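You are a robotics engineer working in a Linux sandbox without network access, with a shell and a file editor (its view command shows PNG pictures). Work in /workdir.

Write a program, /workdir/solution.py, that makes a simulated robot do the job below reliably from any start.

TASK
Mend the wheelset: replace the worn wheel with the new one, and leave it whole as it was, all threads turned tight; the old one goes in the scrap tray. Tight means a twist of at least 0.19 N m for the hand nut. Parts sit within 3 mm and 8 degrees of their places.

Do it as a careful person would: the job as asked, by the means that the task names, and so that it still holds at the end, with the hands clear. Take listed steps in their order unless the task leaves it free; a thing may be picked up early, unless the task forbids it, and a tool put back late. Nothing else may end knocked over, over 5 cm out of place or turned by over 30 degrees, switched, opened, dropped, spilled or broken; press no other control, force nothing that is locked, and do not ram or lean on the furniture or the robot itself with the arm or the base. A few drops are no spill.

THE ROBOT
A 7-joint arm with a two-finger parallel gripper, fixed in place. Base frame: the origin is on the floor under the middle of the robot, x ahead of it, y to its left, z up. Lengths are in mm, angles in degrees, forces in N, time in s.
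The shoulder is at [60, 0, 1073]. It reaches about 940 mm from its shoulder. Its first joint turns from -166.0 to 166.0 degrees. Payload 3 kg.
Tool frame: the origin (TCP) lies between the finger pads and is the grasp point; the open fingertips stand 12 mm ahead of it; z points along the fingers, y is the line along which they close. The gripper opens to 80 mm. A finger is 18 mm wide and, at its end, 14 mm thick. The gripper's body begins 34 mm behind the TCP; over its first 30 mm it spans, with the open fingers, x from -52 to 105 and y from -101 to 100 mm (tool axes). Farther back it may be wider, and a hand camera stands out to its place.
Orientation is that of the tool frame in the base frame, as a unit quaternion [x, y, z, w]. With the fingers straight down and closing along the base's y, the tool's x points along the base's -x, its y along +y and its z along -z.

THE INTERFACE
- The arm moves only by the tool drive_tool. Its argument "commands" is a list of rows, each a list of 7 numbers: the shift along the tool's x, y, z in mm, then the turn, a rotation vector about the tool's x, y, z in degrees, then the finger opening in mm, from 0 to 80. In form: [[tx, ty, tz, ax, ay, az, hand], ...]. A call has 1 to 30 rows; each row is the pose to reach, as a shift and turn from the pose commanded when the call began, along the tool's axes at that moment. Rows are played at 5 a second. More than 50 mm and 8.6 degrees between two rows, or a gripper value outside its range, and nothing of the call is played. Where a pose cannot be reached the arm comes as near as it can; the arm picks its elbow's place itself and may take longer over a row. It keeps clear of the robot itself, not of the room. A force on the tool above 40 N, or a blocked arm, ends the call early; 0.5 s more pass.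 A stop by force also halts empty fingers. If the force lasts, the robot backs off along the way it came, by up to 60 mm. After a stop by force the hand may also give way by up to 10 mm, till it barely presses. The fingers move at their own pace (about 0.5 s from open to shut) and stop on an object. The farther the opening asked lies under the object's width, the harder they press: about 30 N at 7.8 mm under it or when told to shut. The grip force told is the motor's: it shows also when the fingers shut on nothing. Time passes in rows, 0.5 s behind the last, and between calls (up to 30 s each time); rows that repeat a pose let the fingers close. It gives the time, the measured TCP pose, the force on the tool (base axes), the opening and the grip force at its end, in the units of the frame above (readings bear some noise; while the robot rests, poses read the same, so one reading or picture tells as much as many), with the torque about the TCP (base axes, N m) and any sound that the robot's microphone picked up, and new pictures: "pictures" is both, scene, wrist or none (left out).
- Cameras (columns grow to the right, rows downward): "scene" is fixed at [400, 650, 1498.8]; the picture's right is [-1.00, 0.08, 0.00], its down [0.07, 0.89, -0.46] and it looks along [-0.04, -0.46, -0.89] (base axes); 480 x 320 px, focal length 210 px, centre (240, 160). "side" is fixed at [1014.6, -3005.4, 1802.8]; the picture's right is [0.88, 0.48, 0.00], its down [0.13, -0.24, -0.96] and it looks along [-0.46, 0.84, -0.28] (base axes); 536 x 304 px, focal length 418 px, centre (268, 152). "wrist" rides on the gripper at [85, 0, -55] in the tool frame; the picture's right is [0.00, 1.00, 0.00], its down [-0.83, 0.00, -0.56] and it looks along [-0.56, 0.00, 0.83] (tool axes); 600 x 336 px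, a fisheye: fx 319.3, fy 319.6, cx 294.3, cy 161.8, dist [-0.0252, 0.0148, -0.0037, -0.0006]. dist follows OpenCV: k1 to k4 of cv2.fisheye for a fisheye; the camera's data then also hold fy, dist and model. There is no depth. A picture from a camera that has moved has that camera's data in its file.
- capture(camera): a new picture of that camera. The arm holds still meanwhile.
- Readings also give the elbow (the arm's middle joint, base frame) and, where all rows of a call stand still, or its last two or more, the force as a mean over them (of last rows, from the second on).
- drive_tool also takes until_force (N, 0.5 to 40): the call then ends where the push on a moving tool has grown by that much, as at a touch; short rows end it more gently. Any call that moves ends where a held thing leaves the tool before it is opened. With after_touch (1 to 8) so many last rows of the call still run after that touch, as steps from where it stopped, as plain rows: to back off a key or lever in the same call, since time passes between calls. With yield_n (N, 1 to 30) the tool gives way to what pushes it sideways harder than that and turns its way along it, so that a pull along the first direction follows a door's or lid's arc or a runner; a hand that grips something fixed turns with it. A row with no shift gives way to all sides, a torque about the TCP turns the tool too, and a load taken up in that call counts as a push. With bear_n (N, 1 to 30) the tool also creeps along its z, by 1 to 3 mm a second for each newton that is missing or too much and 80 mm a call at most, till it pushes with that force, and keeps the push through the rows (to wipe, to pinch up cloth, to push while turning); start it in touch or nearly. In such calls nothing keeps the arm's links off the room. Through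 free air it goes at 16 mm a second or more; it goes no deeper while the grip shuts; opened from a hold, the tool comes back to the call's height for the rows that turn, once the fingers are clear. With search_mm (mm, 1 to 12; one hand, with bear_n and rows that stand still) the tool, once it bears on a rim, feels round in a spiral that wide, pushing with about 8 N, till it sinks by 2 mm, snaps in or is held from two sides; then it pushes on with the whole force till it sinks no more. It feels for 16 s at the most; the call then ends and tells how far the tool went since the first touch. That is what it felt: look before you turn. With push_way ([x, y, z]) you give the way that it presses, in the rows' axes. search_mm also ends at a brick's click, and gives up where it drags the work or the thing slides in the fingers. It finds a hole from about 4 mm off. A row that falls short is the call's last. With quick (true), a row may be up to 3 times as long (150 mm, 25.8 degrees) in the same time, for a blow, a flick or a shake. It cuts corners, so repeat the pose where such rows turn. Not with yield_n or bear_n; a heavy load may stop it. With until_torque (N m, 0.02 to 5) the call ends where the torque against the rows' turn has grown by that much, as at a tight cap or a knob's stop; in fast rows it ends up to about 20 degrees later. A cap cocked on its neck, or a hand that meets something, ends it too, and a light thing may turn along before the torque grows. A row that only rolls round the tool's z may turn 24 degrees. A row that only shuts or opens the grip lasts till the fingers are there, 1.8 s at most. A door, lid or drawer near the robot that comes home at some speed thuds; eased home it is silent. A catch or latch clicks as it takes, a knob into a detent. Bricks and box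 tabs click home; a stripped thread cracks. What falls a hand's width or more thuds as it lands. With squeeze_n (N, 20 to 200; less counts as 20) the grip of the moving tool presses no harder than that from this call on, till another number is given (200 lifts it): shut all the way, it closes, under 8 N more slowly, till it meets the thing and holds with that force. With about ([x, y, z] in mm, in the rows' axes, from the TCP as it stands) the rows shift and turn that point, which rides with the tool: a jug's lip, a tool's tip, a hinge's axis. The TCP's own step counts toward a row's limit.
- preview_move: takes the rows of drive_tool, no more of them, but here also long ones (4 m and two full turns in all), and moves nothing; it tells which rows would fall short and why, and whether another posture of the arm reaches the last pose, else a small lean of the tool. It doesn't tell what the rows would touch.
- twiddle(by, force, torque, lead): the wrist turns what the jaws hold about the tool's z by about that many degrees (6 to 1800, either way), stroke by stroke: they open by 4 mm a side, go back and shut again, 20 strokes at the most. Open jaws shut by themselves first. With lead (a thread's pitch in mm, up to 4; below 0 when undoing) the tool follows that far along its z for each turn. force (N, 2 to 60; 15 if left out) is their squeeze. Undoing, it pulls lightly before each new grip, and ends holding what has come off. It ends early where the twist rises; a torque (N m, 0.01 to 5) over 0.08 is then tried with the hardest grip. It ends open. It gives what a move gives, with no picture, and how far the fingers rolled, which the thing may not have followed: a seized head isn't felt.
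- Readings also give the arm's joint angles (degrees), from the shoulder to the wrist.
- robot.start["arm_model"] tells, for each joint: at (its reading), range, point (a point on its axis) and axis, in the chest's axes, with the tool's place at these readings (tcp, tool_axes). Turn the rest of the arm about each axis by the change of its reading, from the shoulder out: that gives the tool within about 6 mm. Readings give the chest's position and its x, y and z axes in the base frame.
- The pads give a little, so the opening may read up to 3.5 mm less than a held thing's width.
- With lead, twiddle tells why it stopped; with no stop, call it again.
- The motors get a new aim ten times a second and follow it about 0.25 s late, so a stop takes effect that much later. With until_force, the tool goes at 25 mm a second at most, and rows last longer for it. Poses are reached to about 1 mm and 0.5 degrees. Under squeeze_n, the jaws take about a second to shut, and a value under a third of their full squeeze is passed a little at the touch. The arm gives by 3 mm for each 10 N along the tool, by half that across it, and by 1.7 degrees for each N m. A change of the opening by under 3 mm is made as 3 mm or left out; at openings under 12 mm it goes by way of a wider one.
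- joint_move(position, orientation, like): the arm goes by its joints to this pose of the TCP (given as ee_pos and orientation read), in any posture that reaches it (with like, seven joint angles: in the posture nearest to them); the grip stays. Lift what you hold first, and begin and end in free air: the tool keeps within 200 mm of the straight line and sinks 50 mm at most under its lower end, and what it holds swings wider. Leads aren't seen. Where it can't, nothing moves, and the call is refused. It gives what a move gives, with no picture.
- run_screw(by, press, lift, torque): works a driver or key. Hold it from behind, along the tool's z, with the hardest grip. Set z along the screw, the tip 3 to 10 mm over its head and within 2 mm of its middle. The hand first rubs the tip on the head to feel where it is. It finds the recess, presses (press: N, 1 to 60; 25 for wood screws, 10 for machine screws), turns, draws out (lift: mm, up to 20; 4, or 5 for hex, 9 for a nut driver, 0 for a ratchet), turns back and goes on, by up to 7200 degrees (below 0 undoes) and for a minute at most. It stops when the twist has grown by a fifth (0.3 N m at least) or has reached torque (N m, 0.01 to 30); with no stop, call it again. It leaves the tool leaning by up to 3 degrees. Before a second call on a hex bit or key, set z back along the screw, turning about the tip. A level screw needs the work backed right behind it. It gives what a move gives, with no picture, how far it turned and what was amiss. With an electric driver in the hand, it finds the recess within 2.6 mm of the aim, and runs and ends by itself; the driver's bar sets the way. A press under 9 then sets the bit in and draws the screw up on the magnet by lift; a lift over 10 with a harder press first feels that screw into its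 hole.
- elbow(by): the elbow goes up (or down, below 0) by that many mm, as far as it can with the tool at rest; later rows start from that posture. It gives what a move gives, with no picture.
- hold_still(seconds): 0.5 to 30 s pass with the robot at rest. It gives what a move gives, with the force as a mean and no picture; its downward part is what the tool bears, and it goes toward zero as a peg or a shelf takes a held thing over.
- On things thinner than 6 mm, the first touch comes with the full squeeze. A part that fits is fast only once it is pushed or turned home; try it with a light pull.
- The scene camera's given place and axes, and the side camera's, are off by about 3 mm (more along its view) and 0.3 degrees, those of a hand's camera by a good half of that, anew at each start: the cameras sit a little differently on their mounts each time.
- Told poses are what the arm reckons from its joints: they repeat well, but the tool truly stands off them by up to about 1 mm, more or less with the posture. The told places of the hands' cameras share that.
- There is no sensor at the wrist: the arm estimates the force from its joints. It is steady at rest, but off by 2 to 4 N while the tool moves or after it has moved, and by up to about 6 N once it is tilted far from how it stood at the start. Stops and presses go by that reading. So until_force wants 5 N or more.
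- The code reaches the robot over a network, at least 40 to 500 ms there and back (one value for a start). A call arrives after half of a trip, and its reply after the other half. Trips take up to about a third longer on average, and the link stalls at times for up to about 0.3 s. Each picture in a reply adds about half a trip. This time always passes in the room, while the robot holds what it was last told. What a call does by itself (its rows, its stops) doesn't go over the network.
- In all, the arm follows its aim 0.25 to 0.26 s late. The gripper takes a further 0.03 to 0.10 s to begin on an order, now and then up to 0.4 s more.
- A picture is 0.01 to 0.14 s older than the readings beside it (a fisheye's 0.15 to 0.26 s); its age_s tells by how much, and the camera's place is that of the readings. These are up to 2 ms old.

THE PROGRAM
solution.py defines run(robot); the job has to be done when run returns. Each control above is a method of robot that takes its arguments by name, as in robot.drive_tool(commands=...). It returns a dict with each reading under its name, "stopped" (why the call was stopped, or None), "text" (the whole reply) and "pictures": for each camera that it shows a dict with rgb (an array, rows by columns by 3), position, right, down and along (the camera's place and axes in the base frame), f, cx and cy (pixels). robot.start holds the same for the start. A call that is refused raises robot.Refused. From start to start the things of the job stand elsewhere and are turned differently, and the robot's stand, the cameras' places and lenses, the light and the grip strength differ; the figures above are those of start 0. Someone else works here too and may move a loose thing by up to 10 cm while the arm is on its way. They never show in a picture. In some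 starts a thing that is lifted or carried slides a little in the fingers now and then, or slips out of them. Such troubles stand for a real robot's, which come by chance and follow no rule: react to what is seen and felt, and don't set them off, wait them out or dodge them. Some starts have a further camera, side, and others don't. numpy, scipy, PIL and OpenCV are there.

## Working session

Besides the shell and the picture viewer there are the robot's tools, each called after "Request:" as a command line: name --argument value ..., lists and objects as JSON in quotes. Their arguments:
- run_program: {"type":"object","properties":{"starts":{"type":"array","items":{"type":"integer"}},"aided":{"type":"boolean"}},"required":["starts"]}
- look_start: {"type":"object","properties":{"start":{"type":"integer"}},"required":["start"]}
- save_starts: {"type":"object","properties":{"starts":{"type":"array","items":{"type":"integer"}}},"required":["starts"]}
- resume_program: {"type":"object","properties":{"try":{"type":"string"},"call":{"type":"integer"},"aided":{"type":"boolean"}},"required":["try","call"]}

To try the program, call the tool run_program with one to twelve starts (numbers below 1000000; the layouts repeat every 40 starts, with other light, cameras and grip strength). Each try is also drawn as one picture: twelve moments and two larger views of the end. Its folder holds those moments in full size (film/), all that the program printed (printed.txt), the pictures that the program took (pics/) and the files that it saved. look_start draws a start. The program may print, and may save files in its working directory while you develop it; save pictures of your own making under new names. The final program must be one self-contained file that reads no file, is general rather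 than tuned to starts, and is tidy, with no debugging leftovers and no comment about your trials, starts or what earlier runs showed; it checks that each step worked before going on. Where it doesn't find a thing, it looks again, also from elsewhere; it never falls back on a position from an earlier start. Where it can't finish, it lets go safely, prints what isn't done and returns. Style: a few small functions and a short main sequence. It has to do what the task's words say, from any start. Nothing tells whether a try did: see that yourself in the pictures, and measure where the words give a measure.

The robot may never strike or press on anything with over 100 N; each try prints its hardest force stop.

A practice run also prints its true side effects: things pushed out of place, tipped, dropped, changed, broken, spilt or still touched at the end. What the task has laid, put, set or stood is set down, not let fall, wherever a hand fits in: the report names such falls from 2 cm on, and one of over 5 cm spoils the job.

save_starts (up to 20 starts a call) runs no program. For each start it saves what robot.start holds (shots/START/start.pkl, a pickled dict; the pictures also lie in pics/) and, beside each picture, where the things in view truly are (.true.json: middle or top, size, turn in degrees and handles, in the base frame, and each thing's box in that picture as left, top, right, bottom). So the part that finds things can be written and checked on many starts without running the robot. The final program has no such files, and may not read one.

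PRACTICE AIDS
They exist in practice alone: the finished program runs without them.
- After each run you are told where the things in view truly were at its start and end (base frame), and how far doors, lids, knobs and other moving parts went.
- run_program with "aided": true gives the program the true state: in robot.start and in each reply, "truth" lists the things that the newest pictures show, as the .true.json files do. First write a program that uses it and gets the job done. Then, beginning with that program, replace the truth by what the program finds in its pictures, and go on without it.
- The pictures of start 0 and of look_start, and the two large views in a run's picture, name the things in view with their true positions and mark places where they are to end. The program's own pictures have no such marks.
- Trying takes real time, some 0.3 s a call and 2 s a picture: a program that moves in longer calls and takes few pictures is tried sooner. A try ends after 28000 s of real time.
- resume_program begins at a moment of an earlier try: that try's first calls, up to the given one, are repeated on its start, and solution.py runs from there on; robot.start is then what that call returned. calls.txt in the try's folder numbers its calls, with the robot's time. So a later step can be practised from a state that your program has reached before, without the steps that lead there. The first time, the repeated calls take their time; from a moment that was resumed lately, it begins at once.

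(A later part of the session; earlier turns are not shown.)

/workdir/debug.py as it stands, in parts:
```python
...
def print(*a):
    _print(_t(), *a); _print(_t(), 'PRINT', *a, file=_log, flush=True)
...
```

```bash
cd /workdir && md5sum solution.py && wc -l solution.py && python -c "import ast;ast.parse(open('solution.py').read());print('ok')" && ls runs | grep -E '^05[56]_' && for d in runs/055_* runs/056_*; do echo "== $d"; cat $d/printed.txt; done; ls runs/056_start375
```

```text
dc0d6e164437f54bf2a56632964a29a5  solution.py
1208 solution.py
ok
055_start358
055_start359
055_start360
055_start361
055_start362
055_start363
055_start364
055_start365
055_start366
055_start367
055_start368
055_start369
056_start370
056_start371
056_start372
056_start373
056_start374
056_start375
056_start376
056_start377
056_start378
056_start379
056_start380
056_start381
== runs/055_start358
the wheel set is mended
== runs/055_start359
the wheel set is mended
== runs/055_start360
the wheel set is mended
== runs/055_start361
the wheel set is mended
== runs/055_start362
the wheel set is mended
== runs/055_start363
the wheel set is mended
== runs/055_start364
the wheel set is mended
== runs/055_start365
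the wheel set is mended
== runs/055_start366
setback: the new wheel slipped out of the fingers
the wheel set is mended
== runs/055_start367
the wheel set is mended
== runs/055_start368
the wheel set is mended
== runs/055_start369
setback: the hand nut slipped out of the fingers
the wheel set is mended
== runs/056_start370
the wheel set is mended
== runs/056_start371
setback: the hand nut slipped out of the fingers
the wheel set is mended
== runs/056_start372
the wheel set is mended
== runs/056_start373
the wheel set is mended
== runs/056_start374
the wheel set is mended
== runs/056_start375
setback: the hand nut slipped out of the fingers
the wheel set is mended
== runs/056_start376
setback: the new wheel needs another grip
the wheel set is mended
== runs/056_start377
the wheel set is mended
== runs/056_start378
the wheel set is mended
== runs/056_start379
the wheel set is mended
== runs/056_start380
setback: the clamp flange slipped out of the fingers
setback: the new wheel needs another grip
the wheel set is mended
== runs/056_start381
the wheel set is mended
calls.txt
film
film.png
pics
printed.txt
solution.py
```

View /workdir/runs/056_start375/film.png

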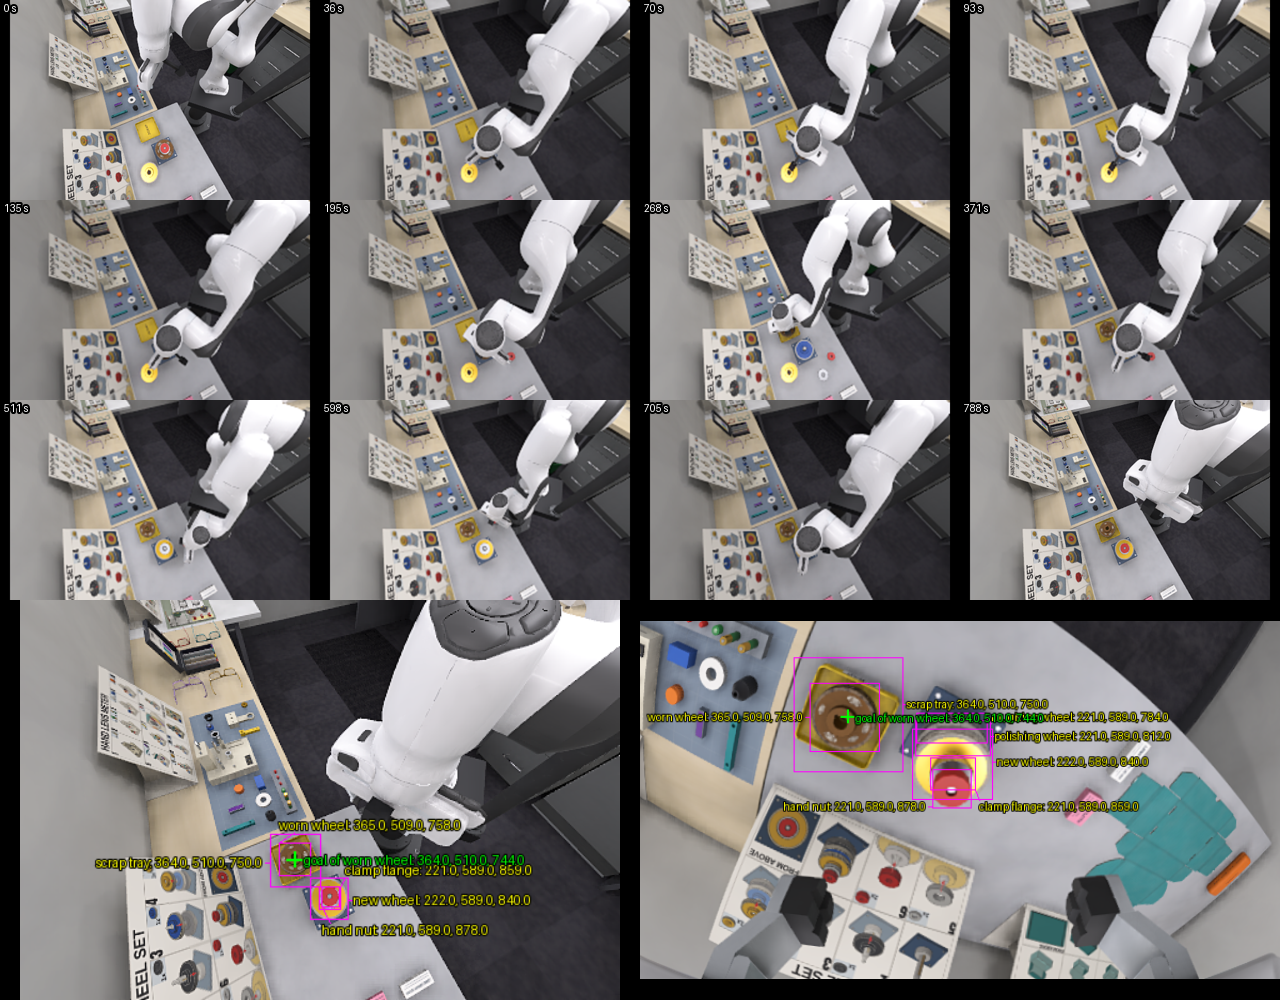

